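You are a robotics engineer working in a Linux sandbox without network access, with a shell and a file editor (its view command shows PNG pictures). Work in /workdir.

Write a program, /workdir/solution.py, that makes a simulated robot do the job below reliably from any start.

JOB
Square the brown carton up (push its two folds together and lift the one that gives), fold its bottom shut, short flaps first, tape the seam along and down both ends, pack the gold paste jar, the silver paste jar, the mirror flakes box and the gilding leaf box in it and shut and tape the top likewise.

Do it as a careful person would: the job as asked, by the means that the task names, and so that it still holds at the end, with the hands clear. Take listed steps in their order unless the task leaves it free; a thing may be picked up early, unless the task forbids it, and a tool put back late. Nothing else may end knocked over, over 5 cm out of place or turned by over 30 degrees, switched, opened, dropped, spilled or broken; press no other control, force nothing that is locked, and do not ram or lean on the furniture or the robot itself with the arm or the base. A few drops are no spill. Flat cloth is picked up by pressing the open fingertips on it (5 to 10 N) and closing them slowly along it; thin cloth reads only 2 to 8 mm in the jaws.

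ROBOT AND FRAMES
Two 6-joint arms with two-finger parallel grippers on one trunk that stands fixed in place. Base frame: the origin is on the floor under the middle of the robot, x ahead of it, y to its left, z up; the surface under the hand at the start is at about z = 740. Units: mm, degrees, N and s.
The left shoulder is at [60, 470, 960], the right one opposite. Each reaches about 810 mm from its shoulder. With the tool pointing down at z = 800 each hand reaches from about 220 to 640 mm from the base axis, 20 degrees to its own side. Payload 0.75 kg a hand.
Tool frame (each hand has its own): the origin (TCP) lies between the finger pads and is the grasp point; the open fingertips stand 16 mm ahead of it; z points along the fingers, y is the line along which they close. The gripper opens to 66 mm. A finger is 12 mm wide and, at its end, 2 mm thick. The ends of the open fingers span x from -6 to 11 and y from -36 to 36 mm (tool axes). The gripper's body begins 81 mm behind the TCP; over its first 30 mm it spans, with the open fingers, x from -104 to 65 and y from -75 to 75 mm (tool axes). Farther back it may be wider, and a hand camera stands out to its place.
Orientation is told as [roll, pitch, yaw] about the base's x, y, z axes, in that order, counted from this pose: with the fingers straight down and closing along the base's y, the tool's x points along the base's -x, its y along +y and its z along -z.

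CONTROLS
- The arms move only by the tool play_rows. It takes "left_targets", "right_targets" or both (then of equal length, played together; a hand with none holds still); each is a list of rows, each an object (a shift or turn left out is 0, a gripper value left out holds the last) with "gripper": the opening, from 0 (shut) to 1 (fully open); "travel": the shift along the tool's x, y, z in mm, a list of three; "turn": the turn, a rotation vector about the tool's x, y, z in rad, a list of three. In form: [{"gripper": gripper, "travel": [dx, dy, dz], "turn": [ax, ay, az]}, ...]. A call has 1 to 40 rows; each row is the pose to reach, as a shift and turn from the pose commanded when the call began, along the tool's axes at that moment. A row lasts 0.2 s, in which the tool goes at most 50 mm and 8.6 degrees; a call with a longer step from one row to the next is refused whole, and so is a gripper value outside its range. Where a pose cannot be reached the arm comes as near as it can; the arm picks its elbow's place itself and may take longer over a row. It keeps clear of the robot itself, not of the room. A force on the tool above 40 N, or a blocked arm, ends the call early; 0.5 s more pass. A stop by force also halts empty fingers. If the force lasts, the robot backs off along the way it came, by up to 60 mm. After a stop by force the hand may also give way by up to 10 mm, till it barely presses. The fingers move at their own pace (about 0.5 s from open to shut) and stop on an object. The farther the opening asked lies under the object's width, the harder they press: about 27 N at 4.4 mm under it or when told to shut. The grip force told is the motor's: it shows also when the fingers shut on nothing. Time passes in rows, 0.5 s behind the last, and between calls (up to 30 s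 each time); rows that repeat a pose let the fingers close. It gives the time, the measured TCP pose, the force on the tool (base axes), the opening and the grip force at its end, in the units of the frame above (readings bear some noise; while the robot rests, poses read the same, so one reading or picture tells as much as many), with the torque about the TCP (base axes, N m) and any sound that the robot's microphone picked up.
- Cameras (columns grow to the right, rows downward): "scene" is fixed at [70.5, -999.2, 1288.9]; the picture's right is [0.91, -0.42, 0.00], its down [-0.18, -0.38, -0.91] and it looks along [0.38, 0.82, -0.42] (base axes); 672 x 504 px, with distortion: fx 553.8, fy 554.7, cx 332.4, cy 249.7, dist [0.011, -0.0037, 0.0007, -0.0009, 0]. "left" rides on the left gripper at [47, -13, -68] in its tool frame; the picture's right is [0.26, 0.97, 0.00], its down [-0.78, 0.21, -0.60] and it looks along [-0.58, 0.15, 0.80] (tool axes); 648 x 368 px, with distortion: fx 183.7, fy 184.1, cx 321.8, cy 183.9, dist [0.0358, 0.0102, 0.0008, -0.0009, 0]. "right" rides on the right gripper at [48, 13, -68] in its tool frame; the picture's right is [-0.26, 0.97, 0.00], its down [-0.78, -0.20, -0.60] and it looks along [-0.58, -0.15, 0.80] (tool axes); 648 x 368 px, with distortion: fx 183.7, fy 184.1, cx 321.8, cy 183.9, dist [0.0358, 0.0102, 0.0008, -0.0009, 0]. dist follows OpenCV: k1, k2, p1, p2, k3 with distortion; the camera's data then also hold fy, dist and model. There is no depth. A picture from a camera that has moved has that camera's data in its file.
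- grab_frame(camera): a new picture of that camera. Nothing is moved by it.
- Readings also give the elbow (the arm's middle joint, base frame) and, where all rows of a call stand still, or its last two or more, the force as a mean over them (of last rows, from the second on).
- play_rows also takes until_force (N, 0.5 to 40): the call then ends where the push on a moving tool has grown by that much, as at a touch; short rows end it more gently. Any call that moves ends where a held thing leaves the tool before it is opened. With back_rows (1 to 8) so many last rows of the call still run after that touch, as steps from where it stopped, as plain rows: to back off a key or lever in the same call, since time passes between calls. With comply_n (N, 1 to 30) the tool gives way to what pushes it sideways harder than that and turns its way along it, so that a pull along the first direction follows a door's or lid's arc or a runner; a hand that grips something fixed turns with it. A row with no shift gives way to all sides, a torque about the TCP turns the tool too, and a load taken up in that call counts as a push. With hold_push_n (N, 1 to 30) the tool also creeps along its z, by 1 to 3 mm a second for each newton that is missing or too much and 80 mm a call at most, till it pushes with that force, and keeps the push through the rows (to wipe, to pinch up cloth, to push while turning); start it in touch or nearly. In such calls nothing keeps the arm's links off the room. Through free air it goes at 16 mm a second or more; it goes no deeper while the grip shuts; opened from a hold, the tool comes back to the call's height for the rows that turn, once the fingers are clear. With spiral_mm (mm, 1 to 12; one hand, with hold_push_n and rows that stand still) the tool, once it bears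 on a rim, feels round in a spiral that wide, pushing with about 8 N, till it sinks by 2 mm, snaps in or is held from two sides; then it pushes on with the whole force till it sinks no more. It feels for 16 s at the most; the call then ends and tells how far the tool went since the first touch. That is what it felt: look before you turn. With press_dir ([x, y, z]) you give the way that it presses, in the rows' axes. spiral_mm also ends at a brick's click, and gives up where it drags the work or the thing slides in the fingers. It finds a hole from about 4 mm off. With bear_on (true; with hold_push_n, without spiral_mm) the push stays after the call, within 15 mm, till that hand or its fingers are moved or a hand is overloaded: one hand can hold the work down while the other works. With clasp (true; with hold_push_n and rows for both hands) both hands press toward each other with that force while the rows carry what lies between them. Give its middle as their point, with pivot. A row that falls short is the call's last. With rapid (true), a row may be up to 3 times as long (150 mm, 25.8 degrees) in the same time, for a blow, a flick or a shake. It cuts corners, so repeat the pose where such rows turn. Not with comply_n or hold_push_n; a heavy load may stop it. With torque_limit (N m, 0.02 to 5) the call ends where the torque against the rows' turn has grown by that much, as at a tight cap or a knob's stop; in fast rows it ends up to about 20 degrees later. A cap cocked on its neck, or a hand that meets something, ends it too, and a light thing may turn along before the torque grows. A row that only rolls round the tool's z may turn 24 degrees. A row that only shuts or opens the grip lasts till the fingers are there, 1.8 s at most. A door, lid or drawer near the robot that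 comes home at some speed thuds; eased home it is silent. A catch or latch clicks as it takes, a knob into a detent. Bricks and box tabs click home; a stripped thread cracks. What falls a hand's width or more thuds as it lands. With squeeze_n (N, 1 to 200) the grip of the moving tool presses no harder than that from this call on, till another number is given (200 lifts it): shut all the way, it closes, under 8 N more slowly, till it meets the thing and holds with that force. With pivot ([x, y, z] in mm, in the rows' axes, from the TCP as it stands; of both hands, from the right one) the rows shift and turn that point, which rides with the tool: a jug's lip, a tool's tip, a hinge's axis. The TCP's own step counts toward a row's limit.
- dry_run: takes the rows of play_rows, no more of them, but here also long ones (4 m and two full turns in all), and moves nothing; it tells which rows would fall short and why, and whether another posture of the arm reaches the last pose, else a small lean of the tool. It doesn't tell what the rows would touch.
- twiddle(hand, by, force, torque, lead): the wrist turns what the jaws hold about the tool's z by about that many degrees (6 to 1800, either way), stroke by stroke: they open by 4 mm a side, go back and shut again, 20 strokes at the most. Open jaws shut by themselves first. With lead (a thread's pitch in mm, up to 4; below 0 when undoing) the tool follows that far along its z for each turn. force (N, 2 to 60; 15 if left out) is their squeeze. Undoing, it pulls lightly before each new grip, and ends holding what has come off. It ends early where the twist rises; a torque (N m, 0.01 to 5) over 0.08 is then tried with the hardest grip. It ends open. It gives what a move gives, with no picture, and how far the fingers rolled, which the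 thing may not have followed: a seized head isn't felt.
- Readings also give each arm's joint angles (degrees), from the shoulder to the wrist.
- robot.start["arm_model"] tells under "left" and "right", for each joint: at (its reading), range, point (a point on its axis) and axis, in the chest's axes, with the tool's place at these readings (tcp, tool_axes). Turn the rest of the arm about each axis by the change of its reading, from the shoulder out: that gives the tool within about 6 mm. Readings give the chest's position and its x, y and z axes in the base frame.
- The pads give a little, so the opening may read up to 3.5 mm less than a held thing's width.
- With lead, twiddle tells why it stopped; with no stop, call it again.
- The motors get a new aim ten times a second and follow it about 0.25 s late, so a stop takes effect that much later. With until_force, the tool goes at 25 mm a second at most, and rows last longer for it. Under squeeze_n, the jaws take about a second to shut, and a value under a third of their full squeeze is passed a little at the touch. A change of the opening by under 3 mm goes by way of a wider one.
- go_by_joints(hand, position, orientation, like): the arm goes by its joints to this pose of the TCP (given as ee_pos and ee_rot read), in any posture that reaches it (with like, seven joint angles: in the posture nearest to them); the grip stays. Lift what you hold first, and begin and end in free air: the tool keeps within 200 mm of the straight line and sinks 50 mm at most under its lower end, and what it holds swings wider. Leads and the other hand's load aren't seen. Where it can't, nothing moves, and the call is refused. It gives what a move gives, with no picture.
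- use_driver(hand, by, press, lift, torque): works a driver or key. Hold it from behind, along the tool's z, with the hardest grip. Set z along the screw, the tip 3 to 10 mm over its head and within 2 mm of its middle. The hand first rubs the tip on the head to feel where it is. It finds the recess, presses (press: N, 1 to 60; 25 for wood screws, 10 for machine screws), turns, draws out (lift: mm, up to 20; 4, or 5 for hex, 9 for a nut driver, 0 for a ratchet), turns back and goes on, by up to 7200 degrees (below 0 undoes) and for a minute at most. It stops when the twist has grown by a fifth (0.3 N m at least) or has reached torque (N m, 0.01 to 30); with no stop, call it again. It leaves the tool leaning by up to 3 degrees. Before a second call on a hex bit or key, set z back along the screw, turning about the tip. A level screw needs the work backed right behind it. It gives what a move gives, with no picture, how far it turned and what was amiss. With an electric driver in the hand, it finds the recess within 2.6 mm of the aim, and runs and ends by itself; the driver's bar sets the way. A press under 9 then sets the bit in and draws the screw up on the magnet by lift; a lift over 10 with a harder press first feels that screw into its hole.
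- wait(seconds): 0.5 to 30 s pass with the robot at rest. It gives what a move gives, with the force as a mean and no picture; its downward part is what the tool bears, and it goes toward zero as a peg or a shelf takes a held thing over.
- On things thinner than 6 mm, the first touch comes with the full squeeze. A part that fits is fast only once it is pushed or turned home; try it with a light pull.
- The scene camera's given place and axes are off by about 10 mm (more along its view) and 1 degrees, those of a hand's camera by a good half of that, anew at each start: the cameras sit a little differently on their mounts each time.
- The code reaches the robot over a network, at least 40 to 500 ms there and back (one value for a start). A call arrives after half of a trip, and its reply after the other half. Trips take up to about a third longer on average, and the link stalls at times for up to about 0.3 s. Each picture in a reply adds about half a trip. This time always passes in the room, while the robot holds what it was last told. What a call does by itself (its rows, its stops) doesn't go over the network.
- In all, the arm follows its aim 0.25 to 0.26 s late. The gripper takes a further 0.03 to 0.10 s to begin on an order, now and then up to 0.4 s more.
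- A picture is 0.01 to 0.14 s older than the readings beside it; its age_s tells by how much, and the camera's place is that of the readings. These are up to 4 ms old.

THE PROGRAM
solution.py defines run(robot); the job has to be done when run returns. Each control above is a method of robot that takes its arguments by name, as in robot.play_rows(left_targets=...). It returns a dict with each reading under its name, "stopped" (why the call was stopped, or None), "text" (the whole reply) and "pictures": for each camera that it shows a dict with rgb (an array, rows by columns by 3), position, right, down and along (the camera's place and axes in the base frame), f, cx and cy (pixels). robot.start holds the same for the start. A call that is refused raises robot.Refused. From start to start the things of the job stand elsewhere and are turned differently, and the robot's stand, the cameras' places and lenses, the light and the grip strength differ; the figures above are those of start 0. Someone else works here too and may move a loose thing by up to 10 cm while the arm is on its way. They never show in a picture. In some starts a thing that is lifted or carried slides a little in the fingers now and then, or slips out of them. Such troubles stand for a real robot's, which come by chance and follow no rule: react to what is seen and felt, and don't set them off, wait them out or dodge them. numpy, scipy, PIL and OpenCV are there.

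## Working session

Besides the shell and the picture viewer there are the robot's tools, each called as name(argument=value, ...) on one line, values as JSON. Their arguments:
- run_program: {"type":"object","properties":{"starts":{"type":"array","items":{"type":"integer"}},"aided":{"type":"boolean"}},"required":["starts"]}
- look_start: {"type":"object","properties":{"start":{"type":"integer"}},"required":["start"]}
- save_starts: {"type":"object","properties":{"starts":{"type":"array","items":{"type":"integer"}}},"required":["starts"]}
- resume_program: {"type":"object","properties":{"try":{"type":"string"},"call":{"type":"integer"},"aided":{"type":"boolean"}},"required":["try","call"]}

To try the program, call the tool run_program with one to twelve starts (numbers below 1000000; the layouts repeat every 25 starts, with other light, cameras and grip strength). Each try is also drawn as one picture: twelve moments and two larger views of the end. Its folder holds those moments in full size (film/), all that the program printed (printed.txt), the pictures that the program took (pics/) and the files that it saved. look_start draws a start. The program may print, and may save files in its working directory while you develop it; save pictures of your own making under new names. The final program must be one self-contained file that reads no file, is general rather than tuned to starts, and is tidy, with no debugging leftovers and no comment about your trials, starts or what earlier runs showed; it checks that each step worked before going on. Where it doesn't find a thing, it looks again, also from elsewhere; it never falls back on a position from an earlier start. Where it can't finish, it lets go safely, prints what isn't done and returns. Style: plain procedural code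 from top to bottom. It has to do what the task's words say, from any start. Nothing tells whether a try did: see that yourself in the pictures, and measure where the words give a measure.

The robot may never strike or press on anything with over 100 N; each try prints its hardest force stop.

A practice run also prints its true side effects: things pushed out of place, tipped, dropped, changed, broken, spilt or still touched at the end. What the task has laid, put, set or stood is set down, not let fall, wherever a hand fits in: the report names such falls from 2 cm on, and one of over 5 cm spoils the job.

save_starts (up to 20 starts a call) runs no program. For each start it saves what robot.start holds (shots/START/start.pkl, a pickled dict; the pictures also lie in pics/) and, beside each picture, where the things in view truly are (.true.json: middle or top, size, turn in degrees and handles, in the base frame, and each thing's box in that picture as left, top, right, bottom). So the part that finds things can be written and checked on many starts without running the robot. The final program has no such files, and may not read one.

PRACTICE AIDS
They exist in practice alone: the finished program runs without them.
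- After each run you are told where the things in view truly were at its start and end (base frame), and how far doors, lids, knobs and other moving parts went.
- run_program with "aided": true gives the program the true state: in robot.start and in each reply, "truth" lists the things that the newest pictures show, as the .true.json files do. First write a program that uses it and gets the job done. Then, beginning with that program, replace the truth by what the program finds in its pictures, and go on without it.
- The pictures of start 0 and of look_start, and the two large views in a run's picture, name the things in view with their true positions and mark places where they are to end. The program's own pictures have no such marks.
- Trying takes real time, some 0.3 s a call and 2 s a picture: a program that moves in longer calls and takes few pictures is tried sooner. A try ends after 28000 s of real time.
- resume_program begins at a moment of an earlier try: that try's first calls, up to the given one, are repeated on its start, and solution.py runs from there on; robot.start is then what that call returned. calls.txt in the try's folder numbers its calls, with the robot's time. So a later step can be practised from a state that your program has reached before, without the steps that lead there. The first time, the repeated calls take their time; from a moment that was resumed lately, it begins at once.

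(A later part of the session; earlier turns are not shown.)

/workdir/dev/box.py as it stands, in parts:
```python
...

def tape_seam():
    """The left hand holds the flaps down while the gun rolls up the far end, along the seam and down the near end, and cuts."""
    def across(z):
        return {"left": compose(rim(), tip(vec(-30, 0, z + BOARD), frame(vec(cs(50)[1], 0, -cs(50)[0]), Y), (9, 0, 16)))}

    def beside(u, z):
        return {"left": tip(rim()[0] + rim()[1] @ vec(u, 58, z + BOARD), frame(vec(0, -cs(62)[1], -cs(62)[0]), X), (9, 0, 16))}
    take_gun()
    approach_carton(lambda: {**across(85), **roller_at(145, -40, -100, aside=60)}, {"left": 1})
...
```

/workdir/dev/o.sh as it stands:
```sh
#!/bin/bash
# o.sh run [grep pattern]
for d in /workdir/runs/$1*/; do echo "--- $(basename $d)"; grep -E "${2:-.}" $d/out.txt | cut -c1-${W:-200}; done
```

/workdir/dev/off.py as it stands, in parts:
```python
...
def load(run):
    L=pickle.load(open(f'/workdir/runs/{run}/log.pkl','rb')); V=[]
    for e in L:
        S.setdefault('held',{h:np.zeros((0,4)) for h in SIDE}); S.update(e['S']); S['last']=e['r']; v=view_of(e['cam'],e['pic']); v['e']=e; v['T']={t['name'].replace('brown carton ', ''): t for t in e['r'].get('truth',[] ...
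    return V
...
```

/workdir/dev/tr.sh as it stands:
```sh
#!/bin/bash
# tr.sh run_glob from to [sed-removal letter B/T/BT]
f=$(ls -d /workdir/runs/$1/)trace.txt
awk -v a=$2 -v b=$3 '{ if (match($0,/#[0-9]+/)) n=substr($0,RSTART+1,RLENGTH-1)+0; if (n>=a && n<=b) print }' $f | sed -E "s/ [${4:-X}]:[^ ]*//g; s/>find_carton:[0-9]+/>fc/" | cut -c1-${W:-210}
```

```bash
cd /workdir; W=260 dev/tr.sh 047_start57 160 195 T | grep -v "^>>   #" | sed -E 's/tape_seam/ts/' | head -40;  W=260 dev/tr.sh 047_start51 275 305 T | grep -v "^>>   #" | sed -E 's/tape_seam/ts/' | head -40; cat runs/047_start51/printed.txt | tail -20; ls /workdir /workdir/shots | head -40
```

```text
#160 299s ts:1534 R[472 -36 1097]e[-4 2 3]F[-4 -6 -10]w22 q62 C[384 -31 -14 90 116 0] B:90,90,90,90 gun[-1 0 -2][1 0 5] roller[115 4 -19]  rip
#161 301s ts:1534 R[470 -33 1120]e[-6 5 4]F[-7 -10 -6]w22 q56 C[384 -31 -14 90 116 0] B:90,90,90,90 gun[-2 0 -2][1 0 6] roller[110 6 4]  
#162 302s ts:1535 R[469 -33 1122]e[-7 6 5]F[-3 -4 -8]w22 q56 C[384 -31 -14 90 116 0] B:90,90,90,90 gun[-1 -1 -2][0 0 5] roller[106 7 5]  
#163 305s ts:1535 R[488 -42 1126]e[-2 0 -3]F[-11 -9 -11]w22 q50 C[384 -31 -14 90 116 0] B:90,90,90,90 gun[-1 -1 -2][0 0 3] roller[114 1 8]  
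#164 306s ts:1536 R[489 -42 1129]e[-1 1 -1]F[4 3 0]w22 q49 C[384 -31 -14 90 116 0] B:90,90,90,90 gun[-1 0 -1][0 1 3] roller[116 4 11]  
#165 308s ts:1536 R[483 -40 1122]e[3 0 -10]F[14 11 3]w22 q51 C[384 -31 -14 90 116 0] B:90,90,90,90 gun[-1 -1 -2][0 1 2] roller[108 2 4]  
#166 309s ts:1537 R[483 -40 1122]e[3 0 -9]F[6 4 -1]w22 q52 C[384 -31 -14 90 116 0] B:90,90,90,90 gun[-1 -1 -2][1 1 2] roller[108 1 4]  
>> #167 heard ts:1537 rip, rip
#167 313s ts:1537 R[406 -22 1128]e[2 -1 -1]F[8 8 6]w22 q67 C[384 -31 -14 90 116 0] B:90,90,90,90 gun[0 -1 -1][-1 1 4] roller[38 1 10]  rip, rip
#168 315s ts:1538 L[349 -23 964]e[0 -1 2]F[1 0 -5]w66 q81 C[384 -31 -14 90 116 0] B:90,90,90,90 gun[0 0 -2][-1 1 4] roller[38 1 10]  
#169 321s ts:1540 L[398 36 954]e[0 2 -1]F[-5 5 1]w0 q99 C[384 -31 -14 90 116 0] B:90,90,90,90 gun[0 0 -1][0 0 4] roller[37 0 10]  
#170 324s ts:1541 L[397 35 919]e[-1 1 -1]F[0 1 14]w0 q101 C[384 -31 -14 90 116 0] B:90,90,90,90 gun[0 -1 -2][0 0 4] roller[35 0 10]  
>> #171 heard ts:1542 rip, rip, rip, rip
#171 329s ts:1542 R[284 11 1129]e[2 0 0]F[5 8 7]w22 q79 C[384 -31 -14 90 116 0] B:90,90,90,90 gun[0 0 -1][0 0 4] roller[-86 2 10]  rip, rip, rip, rip
#172 332s ts:1543 R[160 43 1080]e[3 1 0]F[1 1 3]w22 q90 C[384 -31 -14 90 116 0] B:90,90,90,90 gun[0 0 -2][0 0 4] roller[-98 2 10]  
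#173 334s ts:1544 R[154 45 1079]e[0 1 1]F[2 1 0]w22 q91 C[384 -31 -14 90 116 0] B:90,90,90,90 gun[1 -1 -1][0 0 0] roller[-88 4 23]  
#174 336s ts:1546 R[134 50 1075]e[1 1 0]F[3 -9 -6]w22 q89 C[384 -31 -14 90 116 0] B:90,90,90,90 gun[1 -2 -2][0 0 0] roller[-115 5 12]  
#175 338s ts:1546 R[125 52 1060]e[0 1 1]F[0 2 -2]w22 q90 C[384 -31 -14 90 116 0] B:90,90,90,90 gun[1 -1 -2][0 0 0] roller[-123 5 -1]  
#176 340s ts:1546 R[125 52 1045]e[0 1 2]F[-1 1 -1]w22 q92 C[384 -31 -14 90 116 0] B:90,90,90,90 gun[1 0 -2][0 0 0] roller[-117 4 -11]  
#177 342s ts:1547 R[133 50 1037]e[0 1 3]F[-5 3 1]w22 q94 C[384 -31 -14 90 116 0] B:90,90,90,90 gun[2 -2 -2][1 0 -6] roller[-118 5 -29]  rip
#178 344s ts:1548 R[133 50 1017]e[-1 2 3]F[-6 3 2]w22 q95 C[384 -31 -14 90 116 0] B:90,90,90,90 gun[2 -1 -2][1 1 -6] roller[-118 8 -48]  rip
#179 345s ts:1550 R[156 44 1035]e[1 0 -2]F[-3 1 -9]w22 q96 C[384 -31 -14 90 116 0] B:90,90,90,90 gun[2 -2 -2][2 0 -6] roller[-118 7 -50]  
>> #180 heard ts:1550 snap
#180 346s ts:1550 R[175 39 1049]e[0 1 -1]F[-3 2 -10]w22 q95 C[384 -31 -14 90 116 0] B:90,90,90,90 gun[2 -1 -2][1 0 -6] roller[-119 5 -47]  snap
#181 348s ts:1555 R[157 43 1056]e[1 0 -1]F[0 0 -9]w22 q93 C[384 -31 -14 90 116 0] B:90,90,90,90 gun[3 -1 -2][0 0 -6] roller[-154 4 -49]  
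#182 350s ts:1556 R[250 19 1178]e[1 0 -1]F[-4 -8 -10]w22 q69 C[384 -31 -14 90 116 0] B:90,90,90,90 gun[3 -1 -1][4 0 -6] roller[-160 7 57]  
#183 351s ts:1557 L[397 34 959]e[-1 -1 -1]F[-1 0 -4]w0 q99 C[384 -31 -14 90 116 0] B:90,90,90,90 gun[2 -1 -1][4 0 -6] roller[-160 7 58]  
#184 356s ts:1558 L[310 369 1030]e[0 -1 0]F[5 -3 1]w0 q113 C[384 -31 -14 90 116 0] B:90,90,90,90 gun[3 -1 -1][1 1 -6] roller[-162 6 58]  
>> #185 JOINTS ts:1559>put_gun_back:1490 right [-9 -26 101 20 73 127] [-17 9 152 121 26 26]
#185 364s ts:1559>put_gun_back:1490 R[378 -460 1182]e[6 32 372]F[6 0 1]w22 q101 C[384 -30 -14 90 116 0] B:,90,90, gun[2 3 0][-1 3 -5] roller[268 -283 255]  
#186 372s ts:1559>put_gun_back:1490 R[374 -491 809]e[1 1 -1]F[2 0 0]w22 q152 C[384 -31 -14 90 116 0] B:,90,90, gun[3 2 0][1 3 -4] roller[302 -365 -120]  
#187 374s ts:1559>put_gun_back:1491 R[374 -492 791]e[2 0 0]F[-2 0 3]w22 q152 C[384 -31 -14 90 116 0] B:,90,90, gun[3 2 1][-2 2 -5] roller[305 -368 -133]  
#188 376s ts:1559>put_gun_back:1493 R[373 -492 756]e[1 0 1]F[-3 0 4]w22 q150 C[384 -31 -14 90 116 0] B:,90,90, gun[0 2 1][0 -8 -4] roller[303 -366 -136]  
#189 377s ts:1559>put_gun_back:1495 R[374 -492 755]e[2 0 0]F[-3 0 6]w53 q150 C[384 -31 -14 90 116 0] B:,90,90,  
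#190 378s ts:1559>put_gun_back:1496 R[372 -491 816]e[0 1 -1]F[2 -2 -5]w53 q152 C[384 -31 -14 90 116 0] B:,90,90,  
#191 386s ts:1560>fc L[298 123 1081]e[-1 -1 0]F[-2 5 -2]w66 q100 R[290 -181 1082]e[1 0 1]F[0 1 -4]w66 q110 C[384 -31 -14 90 116 0] B:90,90,90,90  
>> == #194 386s turn it over C[384 -31 -14 90 116 0] B:90,90,90,90 
#195 392s turn_over:1574 L[416 94 881]e[0 0 -1]F[-6 2 3]w66 q96 R[352 -155 883]e[1 1 2]F[1 1 3]w66 q135 C[384 -31 -14 90 116 0] B:90,90,90,90  
>> #275 heard ts:1529 rip, rip
#275 427s ts:1529 R[459 -39 1100]e[-5 4 5]F[1 -5 -9]w22 q68 C[376 -35 -16 88 116 0] B:90,,90,90 gun[1 4 0][0 2 5] roller[112 12 -18]  rip, rip
#276 430s ts:1534 R[459 -38 1118]e[-5 6 2]F[-5 -8 -7]w22 q63 C[376 -35 -16 88 116 0] B:90,,90,90 gun[2 4 0][0 2 6] roller[111 12 0]  
#277 431s ts:1535 R[458 -37 1122]e[-6 7 6]F[6 1 0]w22 q62 C[376 -35 -16 88 116 0] B:90,,90,90 gun[2 4 0][-1 2 5] roller[107 14 3]  
#278 434s ts:1535 R[484 -47 1128]e[0 3 -2]F[-10 -7 -10]w22 q54 C[376 -35 -16 88 116 0] B:90,,90,90 gun[3 4 -1][1 2 3] roller[123 10 7]  
#279 435s ts:1536 R[485 -47 1127]e[1 3 -2]F[6 5 0]w22 q54 C[376 -35 -16 88 116 0] B:90,,90,90 gun[3 4 -1][0 2 4] roller[126 10 6]  
#280 436s ts:1536 R[477 -44 1119]e[3 3 -13]F[9 7 -1]w22 q57 C[376 -35 -16 88 116 0] B:90,,90,90 gun[2 4 0][-1 2 4] roller[115 6 -2]  
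>> #281 heard ts:1537 rip, rip
#281 440s ts:1537 R[402 -24 1130]e[3 0 1]F[8 6 6]w22 q70 C[376 -35 -16 88 116 0] B:90,,90,90 gun[2 5 0][0 2 6] roller[49 8 11]  rip, rip
#282 442s ts:1538 L[342 -23 961]e[-1 0 -2]F[0 1 -5]w66 q85 C[376 -35 -16 88 116 0] B:90,,90,90 gun[2 5 0][0 2 6] roller[49 8 11]  
#283 448s ts:1540 L[394 32 955]e[-1 1 0]F[1 -1 2]w0 q100 C[376 -35 -16 88 116 0] B:90,,90,90 gun[2 5 0][0 2 6] roller[48 7 11]  
#284 450s ts:1541 L[395 33 918]e[0 2 -2]F[0 -1 12]w0 q102 C[376 -35 -16 88 116 0] B:90,,90,90 gun[2 5 0][-1 2 5] roller[46 7 11]  
>> #285 heard ts:1542 rip, rip, rip, rip
#285 455s ts:1542 R[280 14 1129]e[2 2 0]F[6 8 5]w22 q80 C[376 -35 -16 88 116 0] B:90,,90,90 gun[2 5 0][-2 2 6] roller[-77 7 10]  rip, rip, rip, rip
#286 459s ts:1543 R[157 50 1079]e[1 1 -1]F[1 -8 -3]w22 q87 C[376 -35 -16 88 116 0] B:90,,90,90 gun[3 4 0][-2 1 5] roller[-93 2 10]  rip
#287 461s ts:1544 R[152 52 1076]e[-1 1 -2]F[1 -1 -2]w22 q89 C[376 -35 -16 88 116 0] B:90,,90,90 gun[5 4 0][-1 1 0] roller[-83 5 22]  
#288 463s ts:1546 R[132 59 1075]e[1 2 1]F[2 -8 -6]w22 q86 C[376 -35 -16 88 116 0] B:90,,90,90 gun[4 4 -1][0 1 0] roller[-109 7 16]  
#289 464s ts:1546 R[124 60 1058]e[0 1 -1]F[1 -1 -2]w22 q87 C[376 -35 -16 88 116 0] B:90,,90,90 gun[4 4 0][-1 1 0] roller[-116 4 -1]  
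#290 466s ts:1546 R[119 61 1046]e[-4 2 3]F[-2 0 2]w22 q88 C[376 -35 -16 88 116 0] B:90,,90,90 gun[4 3 0][-1 1 -2] roller[-120 6 -11]  rip
#291 468s ts:1547 R[129 59 1036]e[-2 2 2]F[-5 1 0]w22 q90 C[380 -36 -16 88 116 0] B:90,,90,90 gun[4 3 0][0 0 -6] roller[-117 2 -28]  rip
#292 469s ts:1548 R[130 58 1015]e[-2 2 2]F[-8 1 1]w22 q93 C[380 -36 -16 88 116 0] B:90,,90,90 gun[4 3 0][0 0 -6] roller[-117 2 -49]  rip
#293 471s ts:1550 R[152 52 1034]e[0 2 -3]F[-4 7 -8]w22 q93 C[380 -36 -16 88 116 0] B:90,,90,90 gun[4 2 0][0 0 -6] roller[-117 2 -50]  
>> #294 heard ts:1550 snap
#294 472s ts:1550 R[171 46 1049]e[-1 1 -2]F[-5 5 -8]w22 q93 C[380 -36 -16 88 116 0] B:90,,90,90 gun[4 3 0][0 0 -6] roller[-118 1 -47]  snap
#295 473s ts:1555 R[155 52 1057]e[1 2 0]F[-1 2 -9]w22 q91 C[380 -36 -16 88 116 0] B:90,,90,90 gun[3 3 0][-1 0 -6] roller[-152 3 -47]  
#296 476s ts:1556 R[247 24 1179]e[1 1 -1]F[-4 -9 -9]w22 q69 C[380 -36 -16 88 116 0] B:90,,90,90 gun[2 3 0][0 0 -6] roller[-156 2 59]  
#297 477s ts:1557 L[395 33 958]e[0 2 -2]F[0 0 -4]w0 q100 C[380 -36 -16 88 116 0] B:90,,90,90 gun[3 4 1][-3 0 -6] roller[-156 1 59]  
#298 481s ts:1558 L[310 370 1030]e[0 0 0]F[6 -3 2]w0 q113 C[380 -36 -16 88 116 0] B:90,,90,90 gun[2 4 1][-3 0 -6] roller[-155 1 60]  
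>> #299 JOINTS ts:1559>put_gun_back:1490 right [-29 -26 101 30 80 130] [-27 11 148 101 29 35]
#299 490s ts:1559>put_gun_back:1490 R[360 -517 1180]e[-13 1 370]F[7 -2 0]w22 q101 C[380 -36 -16 88 116 1] B:,,90, gun[6 -1 0][-1 3 -5] roller[317 -369 251]  
#300 496s ts:1559>put_gun_back:1490 R[376 -518 810]e[2 0 0]F[0 0 -1]w22 q148 C[380 -37 -16 88 116 0] B:,,90, gun[4 1 0][0 3 -5] roller[329 -365 -119]  
#301 497s ts:1559>put_gun_back:1491 R[375 -517 790]e[1 1 0]F[-4 2 3]w22 q148 C[380 -37 -16 88 116 0] B:,,90, gun[3 1 0][-1 2 -5] roller[327 -364 -135]  
#302 499s ts:1559>put_gun_back:1493 R[377 -519 756]e[4 -1 1]F[-3 1 4]w22 q147 C[380 -37 -16 88 116 0] B:,,90, gun[0 1 1][1 -6 -3] roller[329 -362 -138]  
#303 500s ts:1559>put_gun_back:1495 R[377 -519 756]e[4 -1 0]F[-3 1 2]w53 q147 C[380 -37 -16 88 116 0] B:,,90,  
#304 502s ts:1559>put_gun_back:1496 R[376 -519 818]e[2 -1 1]F[3 -3 -4]w53 q148 C[380 -37 -16 88 116 0] B:,,90,  
#305 508s ts:1560>fc L[295 121 1082]e[0 -1 1]F[-2 4 -2]w66 q100 R[287 -183 1084]e[2 1 2]F[1 1 -3]w66 q110 C[380 -36 -16 88 116 0] B:90,,90,90  
Stopped: I can't reach the tape gun. Not done: tape the top.
/workdir:
__pycache__
dev
pics
runs
shots
solution.py
start0
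v

/workdir/shots:
0
1
10
11
12
13
14
15
16
17
18
19
2
20
21
22
23
24
3
4
5
6
7
8
9
```

View /workdir/runs/047_start51/film.png

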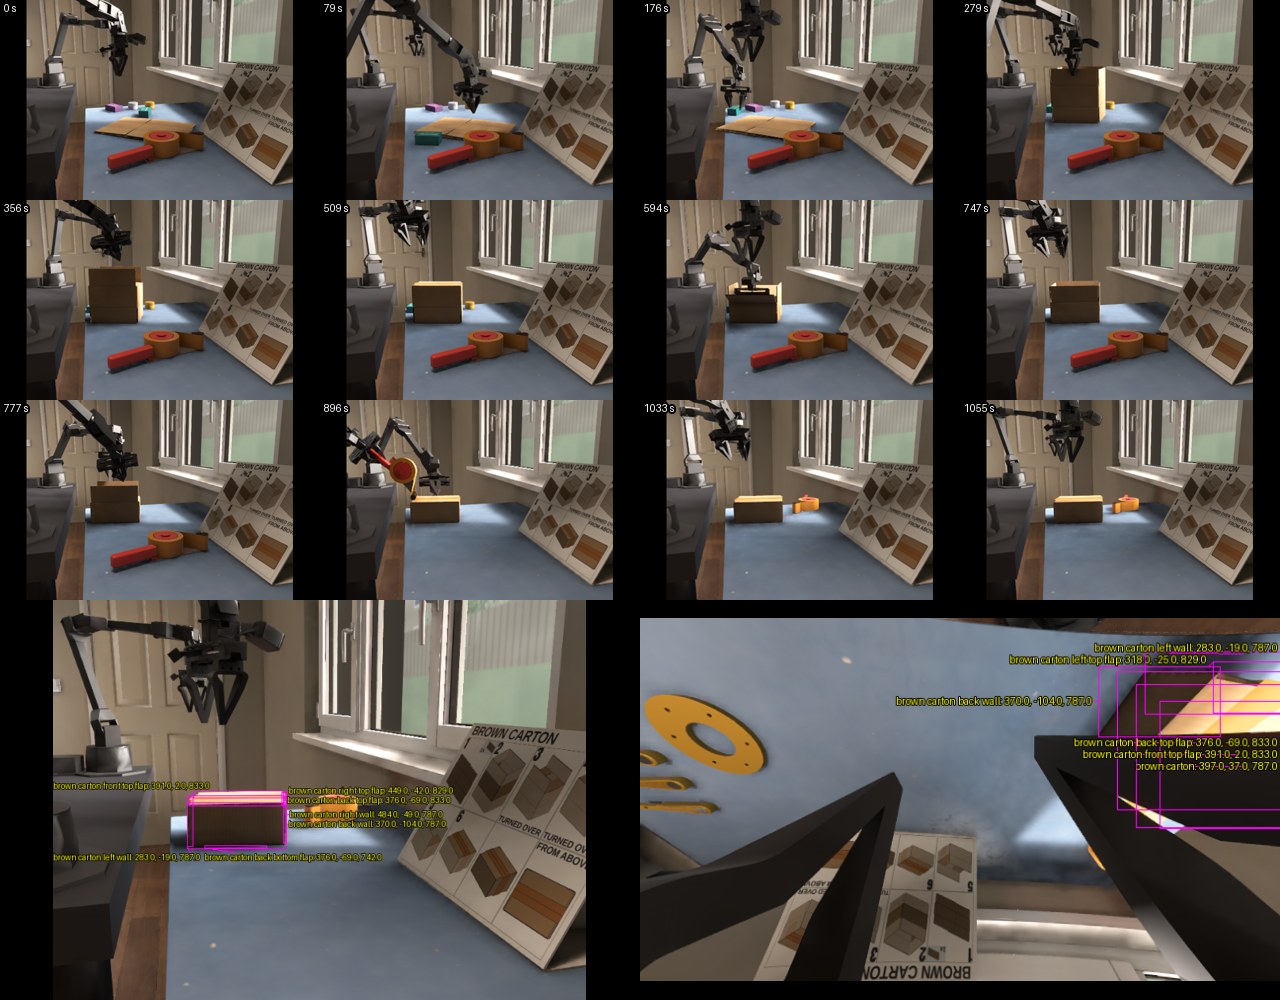

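```bash
cd /workdir; python3 - <<'E'
import json,glob
f=sorted(glob.glob('/workdir/shots/0/**/*.true.json',recursive=True))
print(f)
for x in f:
  d=json.load(open(x))
  for t in (d if isinstance(d,list) else d.get('things',d)):
    if 'gun' in str(t) or 'tape' in str(t): print(t)
E
```

```text
['/workdir/shots/0/pics/000_left.true.json', '/workdir/shots/0/pics/000_right.true.json', '/workdir/shots/0/pics/000_scene.true.json']
```

```bash
cd /workdir; W=250 dev/tr.sh 047_start51 525 640 B | grep -v "^>>   #" | sed -E 's/tape_seam/ts/' | awk 'NR<=48 || /STOP|TROUB|heard/' | head -75
```

```text
#527 850s ts:1522 L[333 -22 938]e[-1 0 -1]F[2 -11 -1]w66 q83 C[370 -30 -10 92 47 0] T:88,88,49,48 gun[-3 3 0][-1 -1 -1] roller[145 -62 -37]  
#528 853s ts:1523 L[335 -23 860]e[1 0 5]F[1 -3 9]w66 q86 C[370 -30 -10 92 47 0] T:89,89,76,76 gun[-3 3 1][-1 -1 -1] roller[146 -62 -37]  
#529 855s ts:1524 L[334 -21 853]e[0 1 1]F[1 -2 12]w66 q87 C[370 -30 -10 92 47 0] T:90,90,87,86 gun[-3 4 1][-1 -1 -1] roller[145 -62 -37]  
#530 856s ts:1525 R[495 -35 997]e[0 0 -2]F[-9 -7 -4]w22 q72 C[370 -30 -10 92 47 0] T:90,90,87,88 gun[-2 3 0][-1 -1 -1] roller[128 -4 -51]  
#531 857s ts:1526 R[496 -34 999]e[1 1 0]F[-8 -6 -6]w22 q71 C[370 -30 -10 92 47 0] T:90,90,88,88 gun[-3 3 1][-3 -1 -1] roller[129 -6 -48]  
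#532 858s ts:1526 R[495 -36 996]e[0 -1 -3]F[10 8 -5]w22 q72 C[370 -30 -10 92 47 0] T:90,90,88,88 gun[-3 3 0][-1 -1 -1] roller[126 -7 -51]  
#533 859s ts:1526 R[495 -36 999]e[0 0 0]F[2 2 -8]w22 q71 C[370 -30 -10 92 47 0] T:90,90,88,88 gun[-2 3 0][-3 -1 -1] roller[127 -7 -49]  
#534 862s ts:1528 R[463 -29 999]e[1 0 1]F[15 6 -3]w22 q79 C[370 -30 -10 92 47 0] T:90,90,89,89 gun[-1 4 1][0 -1 4] roller[119 -3 -48]  
#535 865s ts:1529 R[460 -27 1025]e[-2 3 0]F[5 -1 -9]w22 q75 C[370 -30 -10 92 47 0] T:90,90,90,90 gun[-1 3 0][0 -1 4] roller[117 -1 -22]  rip
#536 867s ts:1534 R[456 -25 1051]e[-6 4 4]F[4 1 -7]w22 q72 C[370 -30 -10 92 47 0] T:90,90,90,90 gun[-1 3 0][0 0 5] roller[111 5 4]  rip
#537 869s ts:1535 R[474 -30 1059]e[-2 2 -2]F[-9 -7 -8]w22 q66 C[370 -30 -10 92 47 0] T:90,90,90,90 gun[-1 4 0][0 0 4] roller[123 1 10]  
#538 870s ts:1536 R[475 -30 1059]e[-2 2 -2]F[1 1 -4]w22 q66 C[370 -30 -10 92 47 0] T:90,90,90,90 gun[-1 3 0][0 0 4] roller[123 1 10]  
#539 872s ts:1536 R[468 -30 1049]e[2 0 -13]F[6 4 -5]w22 q68 C[370 -30 -10 92 47 0] T:90,90,90,90 gun[-1 3 0][0 0 3] roller[112 -4 1]  
>> #540 heard ts:1537 rip, rip
#540 876s ts:1537 R[391 -17 1058]e[2 -1 -2]F[8 6 2]w22 q83 C[370 -30 -10 92 47 0] T:90,90,90,90 gun[-2 3 0][0 0 3] roller[38 -1 10]  rip, rip
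#541 878s ts:1538 L[334 -21 892]e[0 2 -1]F[0 1 -5]w66 q86 C[370 -30 -10 92 47 0] T:90,90,90,90 gun[-2 3 0][0 0 4] roller[37 -1 10]  
#542 885s ts:1540 L[379 40 885]e[-1 2 -1]F[-5 6 2]w0 q107 C[370 -30 -10 92 47 0] T:90,90,90,90 gun[-1 3 0][0 0 4] roller[36 -1 10]  
#543 887s ts:1541 L[378 39 849]e[-2 1 -1]F[-2 1 11]w0 q107 C[370 -30 -10 92 47 0] T:90,90,90,90 gun[-1 4 0][0 0 4] roller[36 -1 10]  
>> #544 heard ts:1542 rip, rip, rip, rip
#544 892s ts:1542 R[266 6 1057]e[1 1 -3]F[5 8 3]w22 q95 C[370 -30 -10 92 47 0] T:90,90,90,90 gun[-2 4 0][0 0 4] roller[-87 -2 10]  rip, rip, rip, rip
#545 896s ts:1543 R[140 26 1009]e[1 -1 -2]F[2 -6 0]w22 q105 C[370 -30 -10 92 47 0] T:90,90,90,90 gun[-1 4 0][-1 0 4] roller[-98 -5 10]  
#546 898s ts:1544 R[135 28 1007]e[0 -1 -2]F[1 -1 -2]w22 q106 C[370 -30 -10 92 47 0] T:90,90,90,90 gun[1 3 0][0 0 0] roller[-84 -2 25]  
#547 900s ts:1546 R[114 33 1006]e[0 0 1]F[2 -7 -4]w22 q104 C[370 -30 -10 92 47 0] T:90,90,90,90 gun[1 3 0][0 0 0] roller[-112 -1 17]  
#548 901s ts:1546 R[106 33 988]e[0 0 -2]F[2 -2 -2]w22 q104 C[370 -30 -10 92 47 0] T:90,90,90,90 gun[1 3 0][0 0 0] roller[-118 -2 1]  
#549 903s ts:1546 R[105 34 973]e[0 0 -1]F[1 -1 -2]w22 q105 C[370 -30 -10 92 47 0] T:90,90,90,90 gun[1 3 0][0 0 0] roller[-116 -2 -10]  
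#550 905s ts:1547 R[111 34 970]e[-3 2 5]F[-6 1 2]w22 q106 C[376 -32 -9 92 47 0] T:90,90,90,90 gun[0 3 0][0 -2 -3] roller[-109 -4 -11]  rip
#551 906s ts:1548 R[109 38 959]e[-5 5 15]F[-9 2 9]w22 q107 C[382 -33 -9 92 47 0] T:90,90,90,90 gun[-1 3 0][1 -4 -1] roller[-103 -3 -11]  
#552 908s ts:1550 R[130 33 984]e[-5 4 16]F[-8 9 3]w22 q108 C[382 -33 -9 92 47 0] T:90,90,90,90 gun[-1 2 0][1 -5 0] roller[-104 -5 -10]  
#553 909s ts:1550 R[151 28 1002]e[-5 4 20]F[-8 6 4]w22 q108 C[382 -33 -9 92 47 0] T:90,90,90,90 gun[-2 2 0][1 -5 0] roller[-104 -4 -9]  
#554 910s ts:1550 R[176 25 1019]e[-4 4 24]F[-7 0 4]w22 q107 C[382 -33 -9 92 47 0] T:90,90,90,90 gun[-2 3 0][2 -5 -1] roller[-105 -3 -7]  
#555 911s ts:1550 R[204 20 1032]e[-2 4 29]F[-6 0 8]w22 q106 C[382 -33 -9 92 47 0] T:90,90,90,90 gun[-3 3 1][2 -6 0] roller[-102 -4 -4]  
#556 913s ts:1550 R[233 15 1042]e[0 4 34]F[-5 0 8]w22 q104 C[382 -33 -9 92 47 0] T:90,90,90,90 gun[-3 3 1][3 -7 -1] roller[-103 -3 -3]  
>> TROUBLE Trouble("the tape wasn't cut") [('ts', 1554)]
#557 915s get_clear:1657 L[380 74 911]e[0 0 0]F[6 -5 -3]w0 q111 C[382 -33 -9 92 47 0] T:90,90,90,90 gun[-3 3 1][1 -6 -1] roller[-103 -3 -3]  
#558 917s get_clear:1657 R[218 -12 1072]e[0 1 -1]F[1 1 -9]w22 q103 C[383 -33 -9 92 47 0] T:90,90,90,90 gun[-2 3 0][2 -3 -1] roller[-116 -33 27]  
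>> #559 heard get_clear:1660>put_gun_back:1490 snap
>> #559 JOINTS get_clear:1660>put_gun_back:1490 right [-28 -30 115 29 70 128] [-25 11 148 106 28 35]
#559 925s get_clear:1660>put_gun_back:1490 R[352 -512 1122]e[-30 4 312]F[6 -3 -1]w22 q115 C[383 -33 -9 92 47 0] T:90,90,90,90 gun[2 -1 -2][0 3 0] roller[266 -398 260]  snap
#560 931s get_clear:1660>put_gun_back:1490 R[381 -516 810]e[0 0 0]F[0 -2 0]w22 q148 C[383 -33 -9 92 47 0] T:90,90,90,90 gun[0 1 -1][0 3 0] roller[294 -399 -50]  
#561 932s get_clear:1660>put_gun_back:1491 R[381 -515 792]e[0 1 2]F[-4 2 3]w22 q148 C[383 -33 -9 92 47 0] T:90,90,90,90 gun[0 1 -1][-1 2 0] roller[293 -395 -65]  
#562 935s get_clear:1660>put_gun_back:1493 R[383 -516 757]e[2 0 2]F[-4 1 6]w22 q147 C[383 -33 -9 92 47 0] T:90,90,90,90 gun[-4 1 -1][1 -8 0] roller[295 -397 -67]  
#563 936s get_clear:1660>put_gun_back:1495 R[385 -516 757]e[3 0 2]F[-2 0 3]w52 q147 C[383 -33 -9 92 47 0] T:90,90,90,90  
#564 937s get_clear:1660>put_gun_back:1496 R[382 -516 818]e[1 0 0]F[4 -2 -5]w52 q148 C[383 -33 -9 92 47 0] T:90,90,90,90  
#565 944s find_carton:967 L[288 127 1024]e[0 0 -1]F[4 -5 1]w66 q112 R[279 -180 1025]e[0 1 1]F[2 1 -3]w66 q121 C[383 -33 -9 92 47 0] T:90,90,90,90  
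>> == #568 944s tape the top C[383 -33 -9 92 47 0] T:90,90,90,90 mir[66 -21 -69]t0
#569 951s ts:1519>take_gun:1465 R[382 -515 818]e[1 1 1]F[1 -1 2]w52 q148 C[383 -33 -9 92 47 0] T:90,90,90,90  
#571 952s ts:1519>take_gun:1472 R[385 -517 804]e[0 0 1]F[-4 2 4]w52 q147 C[383 -33 -9 92 47 0] T:90,90,90,90  
#572 953s ts:1519>take_gun:1474 R[385 -517 767]e[0 -1 2]F[-3 2 4]w52 q146 C[383 -33 -9 92 47 0] T:90,90,90,90  
>> #593 STOPPED ts:1529 stopped in row 8 (right hand): the held thing left the tool; the commanded pose is now the measured one
>> TROUBLE Trouble('stopped in row 8 (right hand): the held thing left the tool; the commanded pose is now the measured one') [('ts', 1529), ('move', 264), ('play', 245)]
>> TROUBLE Trouble("I can't reach the tape gun") [('ts', 1519), ('take_gun', 1467), ('gun_grasp', 1459)]
```

```bash
cd /workdir; ls runs/047_start55/ | tr '\n' ' ' | cut -c1-1500; cat dev/mont.py dev/crop.py; python3 - <<'E'
import cv2,numpy as np
a=cv2.imread('/workdir/runs/047_start55/s148_right.jpg'); b=cv2.imread('/workdir/runs/047_start55/s159_right.jpg'); c=cv2.imread('/workdir/runs/047_start55/s160_scene.jpg'); d=cv2.imread('/workdir/runs/047_start55/s158_left.jpg')
r=lambda x,w,h:cv2.resize(x,(w,h),interpolation=cv2.INTER_CUBIC)
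cv2.imwrite('/workdir/v/m.png',np.vstack([np.hstack([a,b]),np.hstack([r(c[80:330,150:590],648,368),d])]))
E
```

```text
calls.txt film film.png fits.pkl out.txt pics printed.txt s004_left.jpg s005_right.jpg s007_left.jpg s008_right.jpg s010_left.jpg s011_right.jpg s013_left.jpg s014_right.jpg s016_left.jpg s017_right.jpg s019_left.jpg s020_right.jpg s022_left.jpg s023_right.jpg s025_left.jpg s026_right.jpg s027_scene.jpg s029_left.jpg s039_left.jpg s041_right.jpg s052_right.jpg s054_left.jpg s055_right.jpg s056_scene.jpg s077_left.jpg s078_right.jpg s079_scene.jpg s081_left.jpg s082_right.jpg s083_scene.jpg s093_left.jpg s094_right.jpg s095_scene.jpg s097_left.jpg s098_right.jpg s099_scene.jpg s108_left.jpg s109_right.jpg s110_scene.jpg s112_left.jpg s113_right.jpg s114_scene.jpg s121_left.jpg s122_right.jpg s123_scene.jpg s130_left.jpg s131_right.jpg s132_scene.jpg s134_left.jpg s135_right.jpg s136_scene.jpg s144_left.jpg s145_right.jpg s146_scene.jpg s148_right.jpg s158_left.jpg s159_right.jpg s160_scene.jpg s206_left.jpg s207_right.jpg s208_scene.jpg s210_right.jpg s227_left.jpg s228_right.jpg s229_scene.jpg s278_left.jpg s279_right.jpg s280_scene.jpg s282_right.jpg s300_left.jpg s301_right.jpg s302_scene.jpg solution.py states.pkl trace.txt 
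import sys,glob,os
from PIL import Image, ImageDraw
# mont.py out cols scale files...
out,cols,sc=sys.argv[1],int(sys.argv[2]),float(sys.argv[3])
fs=sys.argv[4:]
ims=[Image.open(f).convert('RGB') for f in fs]
ims=[i.resize((int(i.width*sc),int(i.height*sc)),Image.LANCZOS) for i in ims]
w=max(i.width for i in ims)
rows=[ims[i:i+cols] for i in range(0,len(ims),cols)]
H=[max(i.height for i in r) for r in rows]
M=Image.new('RGB',(w*min(cols,len(ims)),sum(H)))
for k,(i,f) in enumerate(zip(ims,fs)):
    ImageDraw.Draw(i).text((3,3),os.path.basename(f),fill=(255,255,0))
    M.paste(i,((k%cols)*w,sum(H[:k//cols])))
M.save(out)
import sys
from PIL import Image
# crop.py scale (file x0 y0 x1 y1 rot)...
sc=float(sys.argv[1]); a=sys.argv[2:]; ims=[]
for i in range(0,len(a),6):
    im=Image.open(a[i]).convert('RGB').crop(tuple(map(int,a[i+1:i+5]))); im=im.resize((int(im.width*sc),int(im.height*sc)),Image.LANCZOS).rotate(int(a[i+5]),expand=True); ims.append(im)
M=Image.new('RGB',(sum(i.width for i in ims),max(i.height for i in ims))); x=0
for i in ims: M.paste(i,(x,0)); x+=i.width
M.save('/workdir/v/a.png')
```

View /workdir/v/m.png

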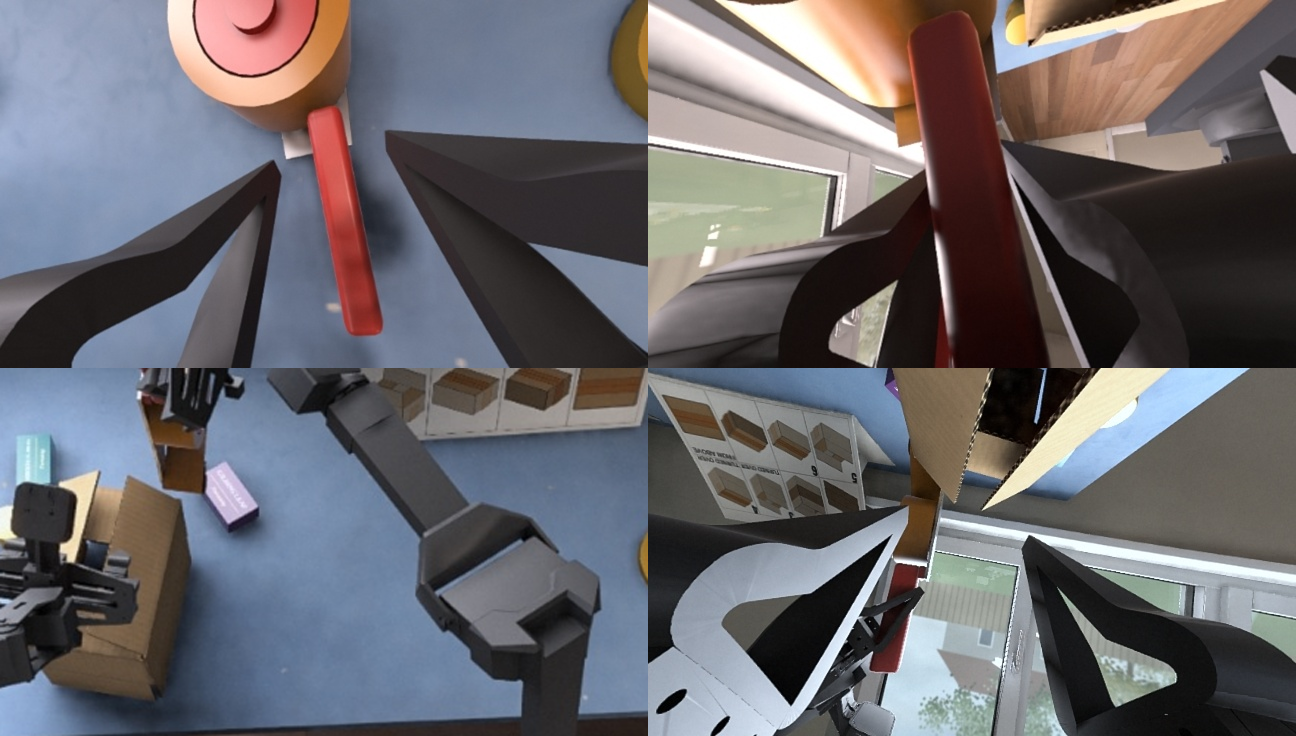

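```bash
cd /workdir; python3 -c "
from PIL import Image
for f in ['runs/047_start51/film/09_896s.png','runs/047_start51/film/00_0s.png']: print(Image.open(f).size)"; python3 dev/crop.py 3 runs/047_start51/film/09_896s.png 20 90 260 330 0 runs/047_start51/film/00_0s.png 270 290 470 420 0; ls v | tr '\n' ' '
```

```text
(640, 400)
(640, 400)
a.png c43.pkl cal.pkl cals.pkl f_left00.png f_left01.png f_left02.png f_left03.png f_left04.png f_left05.png f_left06.png f_left07.png f_left08.png f_left09.png f_left10.png f_left11.png f_left12.png f_left13.png f_left14.png f_left15.png f_left16.png f_left17.png f_left18.png f_left19.png f_left20.png f_left21.png f_right00.png f_right01.png f_right02.png f_right03.png f_right04.png f_right05.png f_right06.png f_right07.png f_right08.png f_right09.png f_right10.png f_right11.png f_right12.png f_right13.png f_right14.png f_right15.png f_right16.png f_right17.png f_right18.png f_right19.png f_right20.png f_right21.png lay.png m.png m0.png m1.png stiff.pkl w43.pkl 
```

View /workdir/v/a.png

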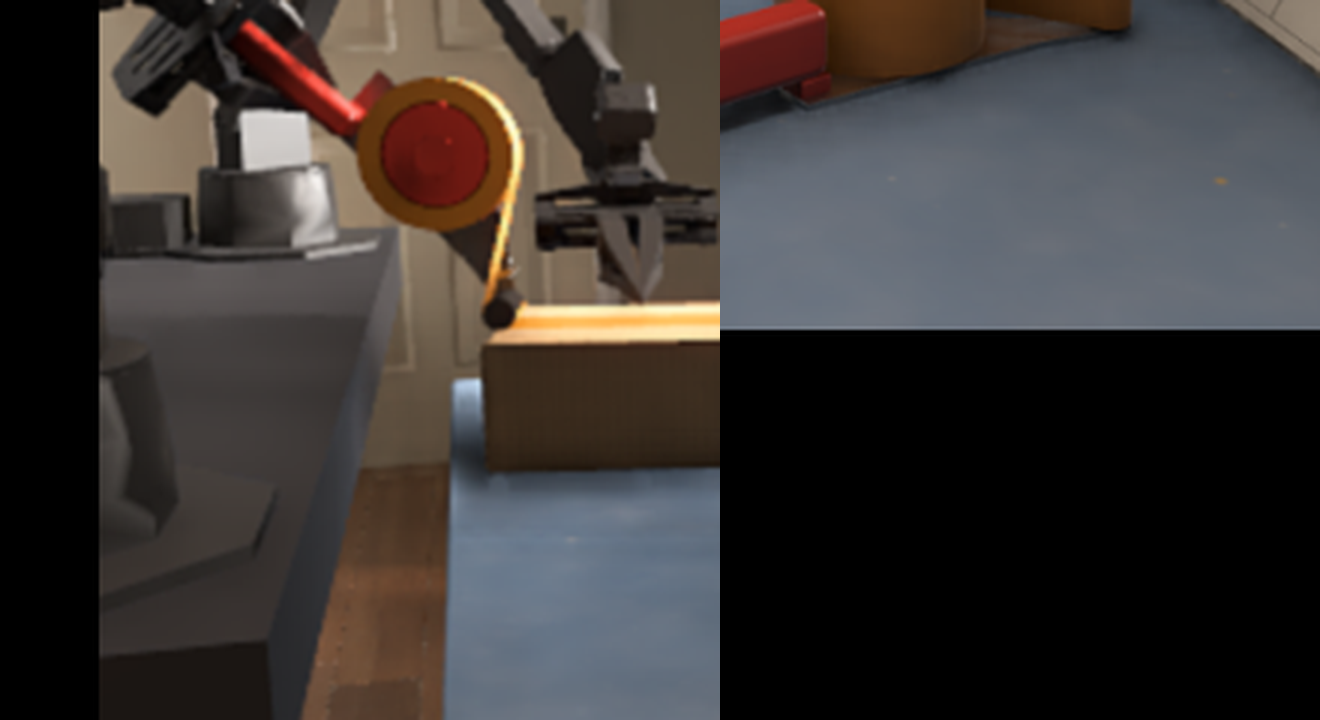

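```bash
cd /workdir; for r in 044 045 046 047; do W=170 dev/o.sh $r 'STOPPED|thud|END'; done
```

```text
--- 044_start50
END C[391 35 -3 91 116 0] B:81,75,1,1 T:0,0,2,1  real 359 calls 148 sim 288.4
--- 044_start51
#124 STOPPED raise_fold:1234 stopped in row 4 (right hand): the force on the tool passed its limit at 40 N (the readings are from after the stop); the commanded pose is n
END C[405 -109 -100 2 6 0] B:0,0,0, T:0,-0,0,0  real 218 calls 126 sim 185.5
--- 044_start53
END C[388 32 -10 90 116 0] B:79,78,1,1 T:0,0,2,-1  real 489 calls 201 sim 362.6
--- 044_start55
END C[389 -15 -15 93 116 0] B:81,71,0,0 T:,-0,2,-0  real 270 calls 129 sim 219.0
--- 045_start50
#123 STOPPED shut_flaps:1408>crease_short:1376 stopped in row 2 (right hand): the held thing left the tool; the commanded pose is now the measured one
END C[386 -14 -12 93 116 0] B:88,151,-1,-1 T:,0,1,0  real 283 calls 125 sim 229.2
--- 045_start51
#74 STOPPED slide_flat:1210>put_aside:1074>take_item:1030 stopped in row 4 (right hand): the held thing left the tool; the commanded pose is now the measured one
END C[332 -137 -30 2 6 0] B:0,-0,0,0 T:,,0,0  real 169 calls 76 sim 118.6
--- 045_start55
#168 STOPPED tape_seam:1503 stopped in row 3 (right hand): the force on the tool passed its limit at 40 N (the readings are from after the stop); the commanded pose is no
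END C[390 -18 -8 91 116 0] B:89,90,81,78 T:,-0,,0  real 347 calls 170 sim 278.0
--- 045_start57
#163 STOPPED tape_seam:1503 stopped in row 3 (right hand): the force on the tool passed its limit at 40 N (the readings are from after the stop); the commanded pose is no
END C[394 -27 -9 90 116 0] B:89,90,81,81 T:,-0,,-0  real 357 calls 165 sim 299.9
--- 046_start55
#173 STOPPED  stopped in row 3 (right hand): the arm was blocked; the commanded pose is now the measured one
#181 STOPPED  stopped in row 3 (right hand): the force on the tool passed its limit at 40 N (the readings are from after the stop); the commanded pose is now the measured
#185 STOPPED  stopped in row 7 (right hand): the force on the tool passed its limit at 40 N (the readings are from after the stop); the commanded pose is now the measured
#191 STOPPED  stopped in row 3 (right hand): the force on the tool passed its limit at 40 N (the readings are from after the stop); the commanded pose is now the measured
#195 STOPPED  stopped in row 6 (right hand): the force on the tool passed its limit at 40 N (the readings are from after the stop); the commanded pose is now the measured
#201 STOPPED  stopped in row 3 (right hand): the force on the tool passed its limit at 40 N (the readings are from after the stop); the commanded pose is now the measured
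END C[390 -16 -8 91 116 0] B:89,90,52,52 T:,-0,1,  real 90 calls 203 sim 329.3
--- 047_start50
END C[372 -37 -19 92 47 0] B:90,,90,90 T:-0,0,-53,-57 gol[-68 -42 -68]t0 sil[-9 32 -69]t5 real 766 calls 387 sim 711.0
--- 047_start51
#106 STOPPED slide_flat:1233>put_aside:1098 stopped in row 2 (left hand): the held thing left the tool; the commanded pose is now the measured one
#220 STOPPED shut_flaps:1431>crease_short:1399 stopped in row 2 (right hand): the held thing left the tool; the commanded pose is now the measured one
#593 STOPPED tape_seam:1529 stopped in row 8 (right hand): the held thing left the tool; the commanded pose is now the measured one
END C[382 -33 -9 92 47 0] B:,,,90 T:90,90,90,90  real 1080 calls 615 sim 1054.5
--- 047_start55
#308 STOPPED tape_seam:1528 stopped in row 4 (right hand): the force on the tool passed its limit at 40 N (the readings are from after the stop); the commanded pose is no
END C[420 -41 -4 88 116 0] B:90,90,90,90 T:,-0,,1  real 643 calls 312 sim 578.7
--- 047_start57
#114 STOPPED shut_flaps:1431>crease_short:1399 stopped in row 2 (right hand): the held thing left the tool; the commanded pose is now the measured one
END C[371 -29 -18 90 47 0] B:,90,,90 T:-0,-0,-54,-55 gol[-70 -38 -68]t0 real 578 calls 292 sim 545.8
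```

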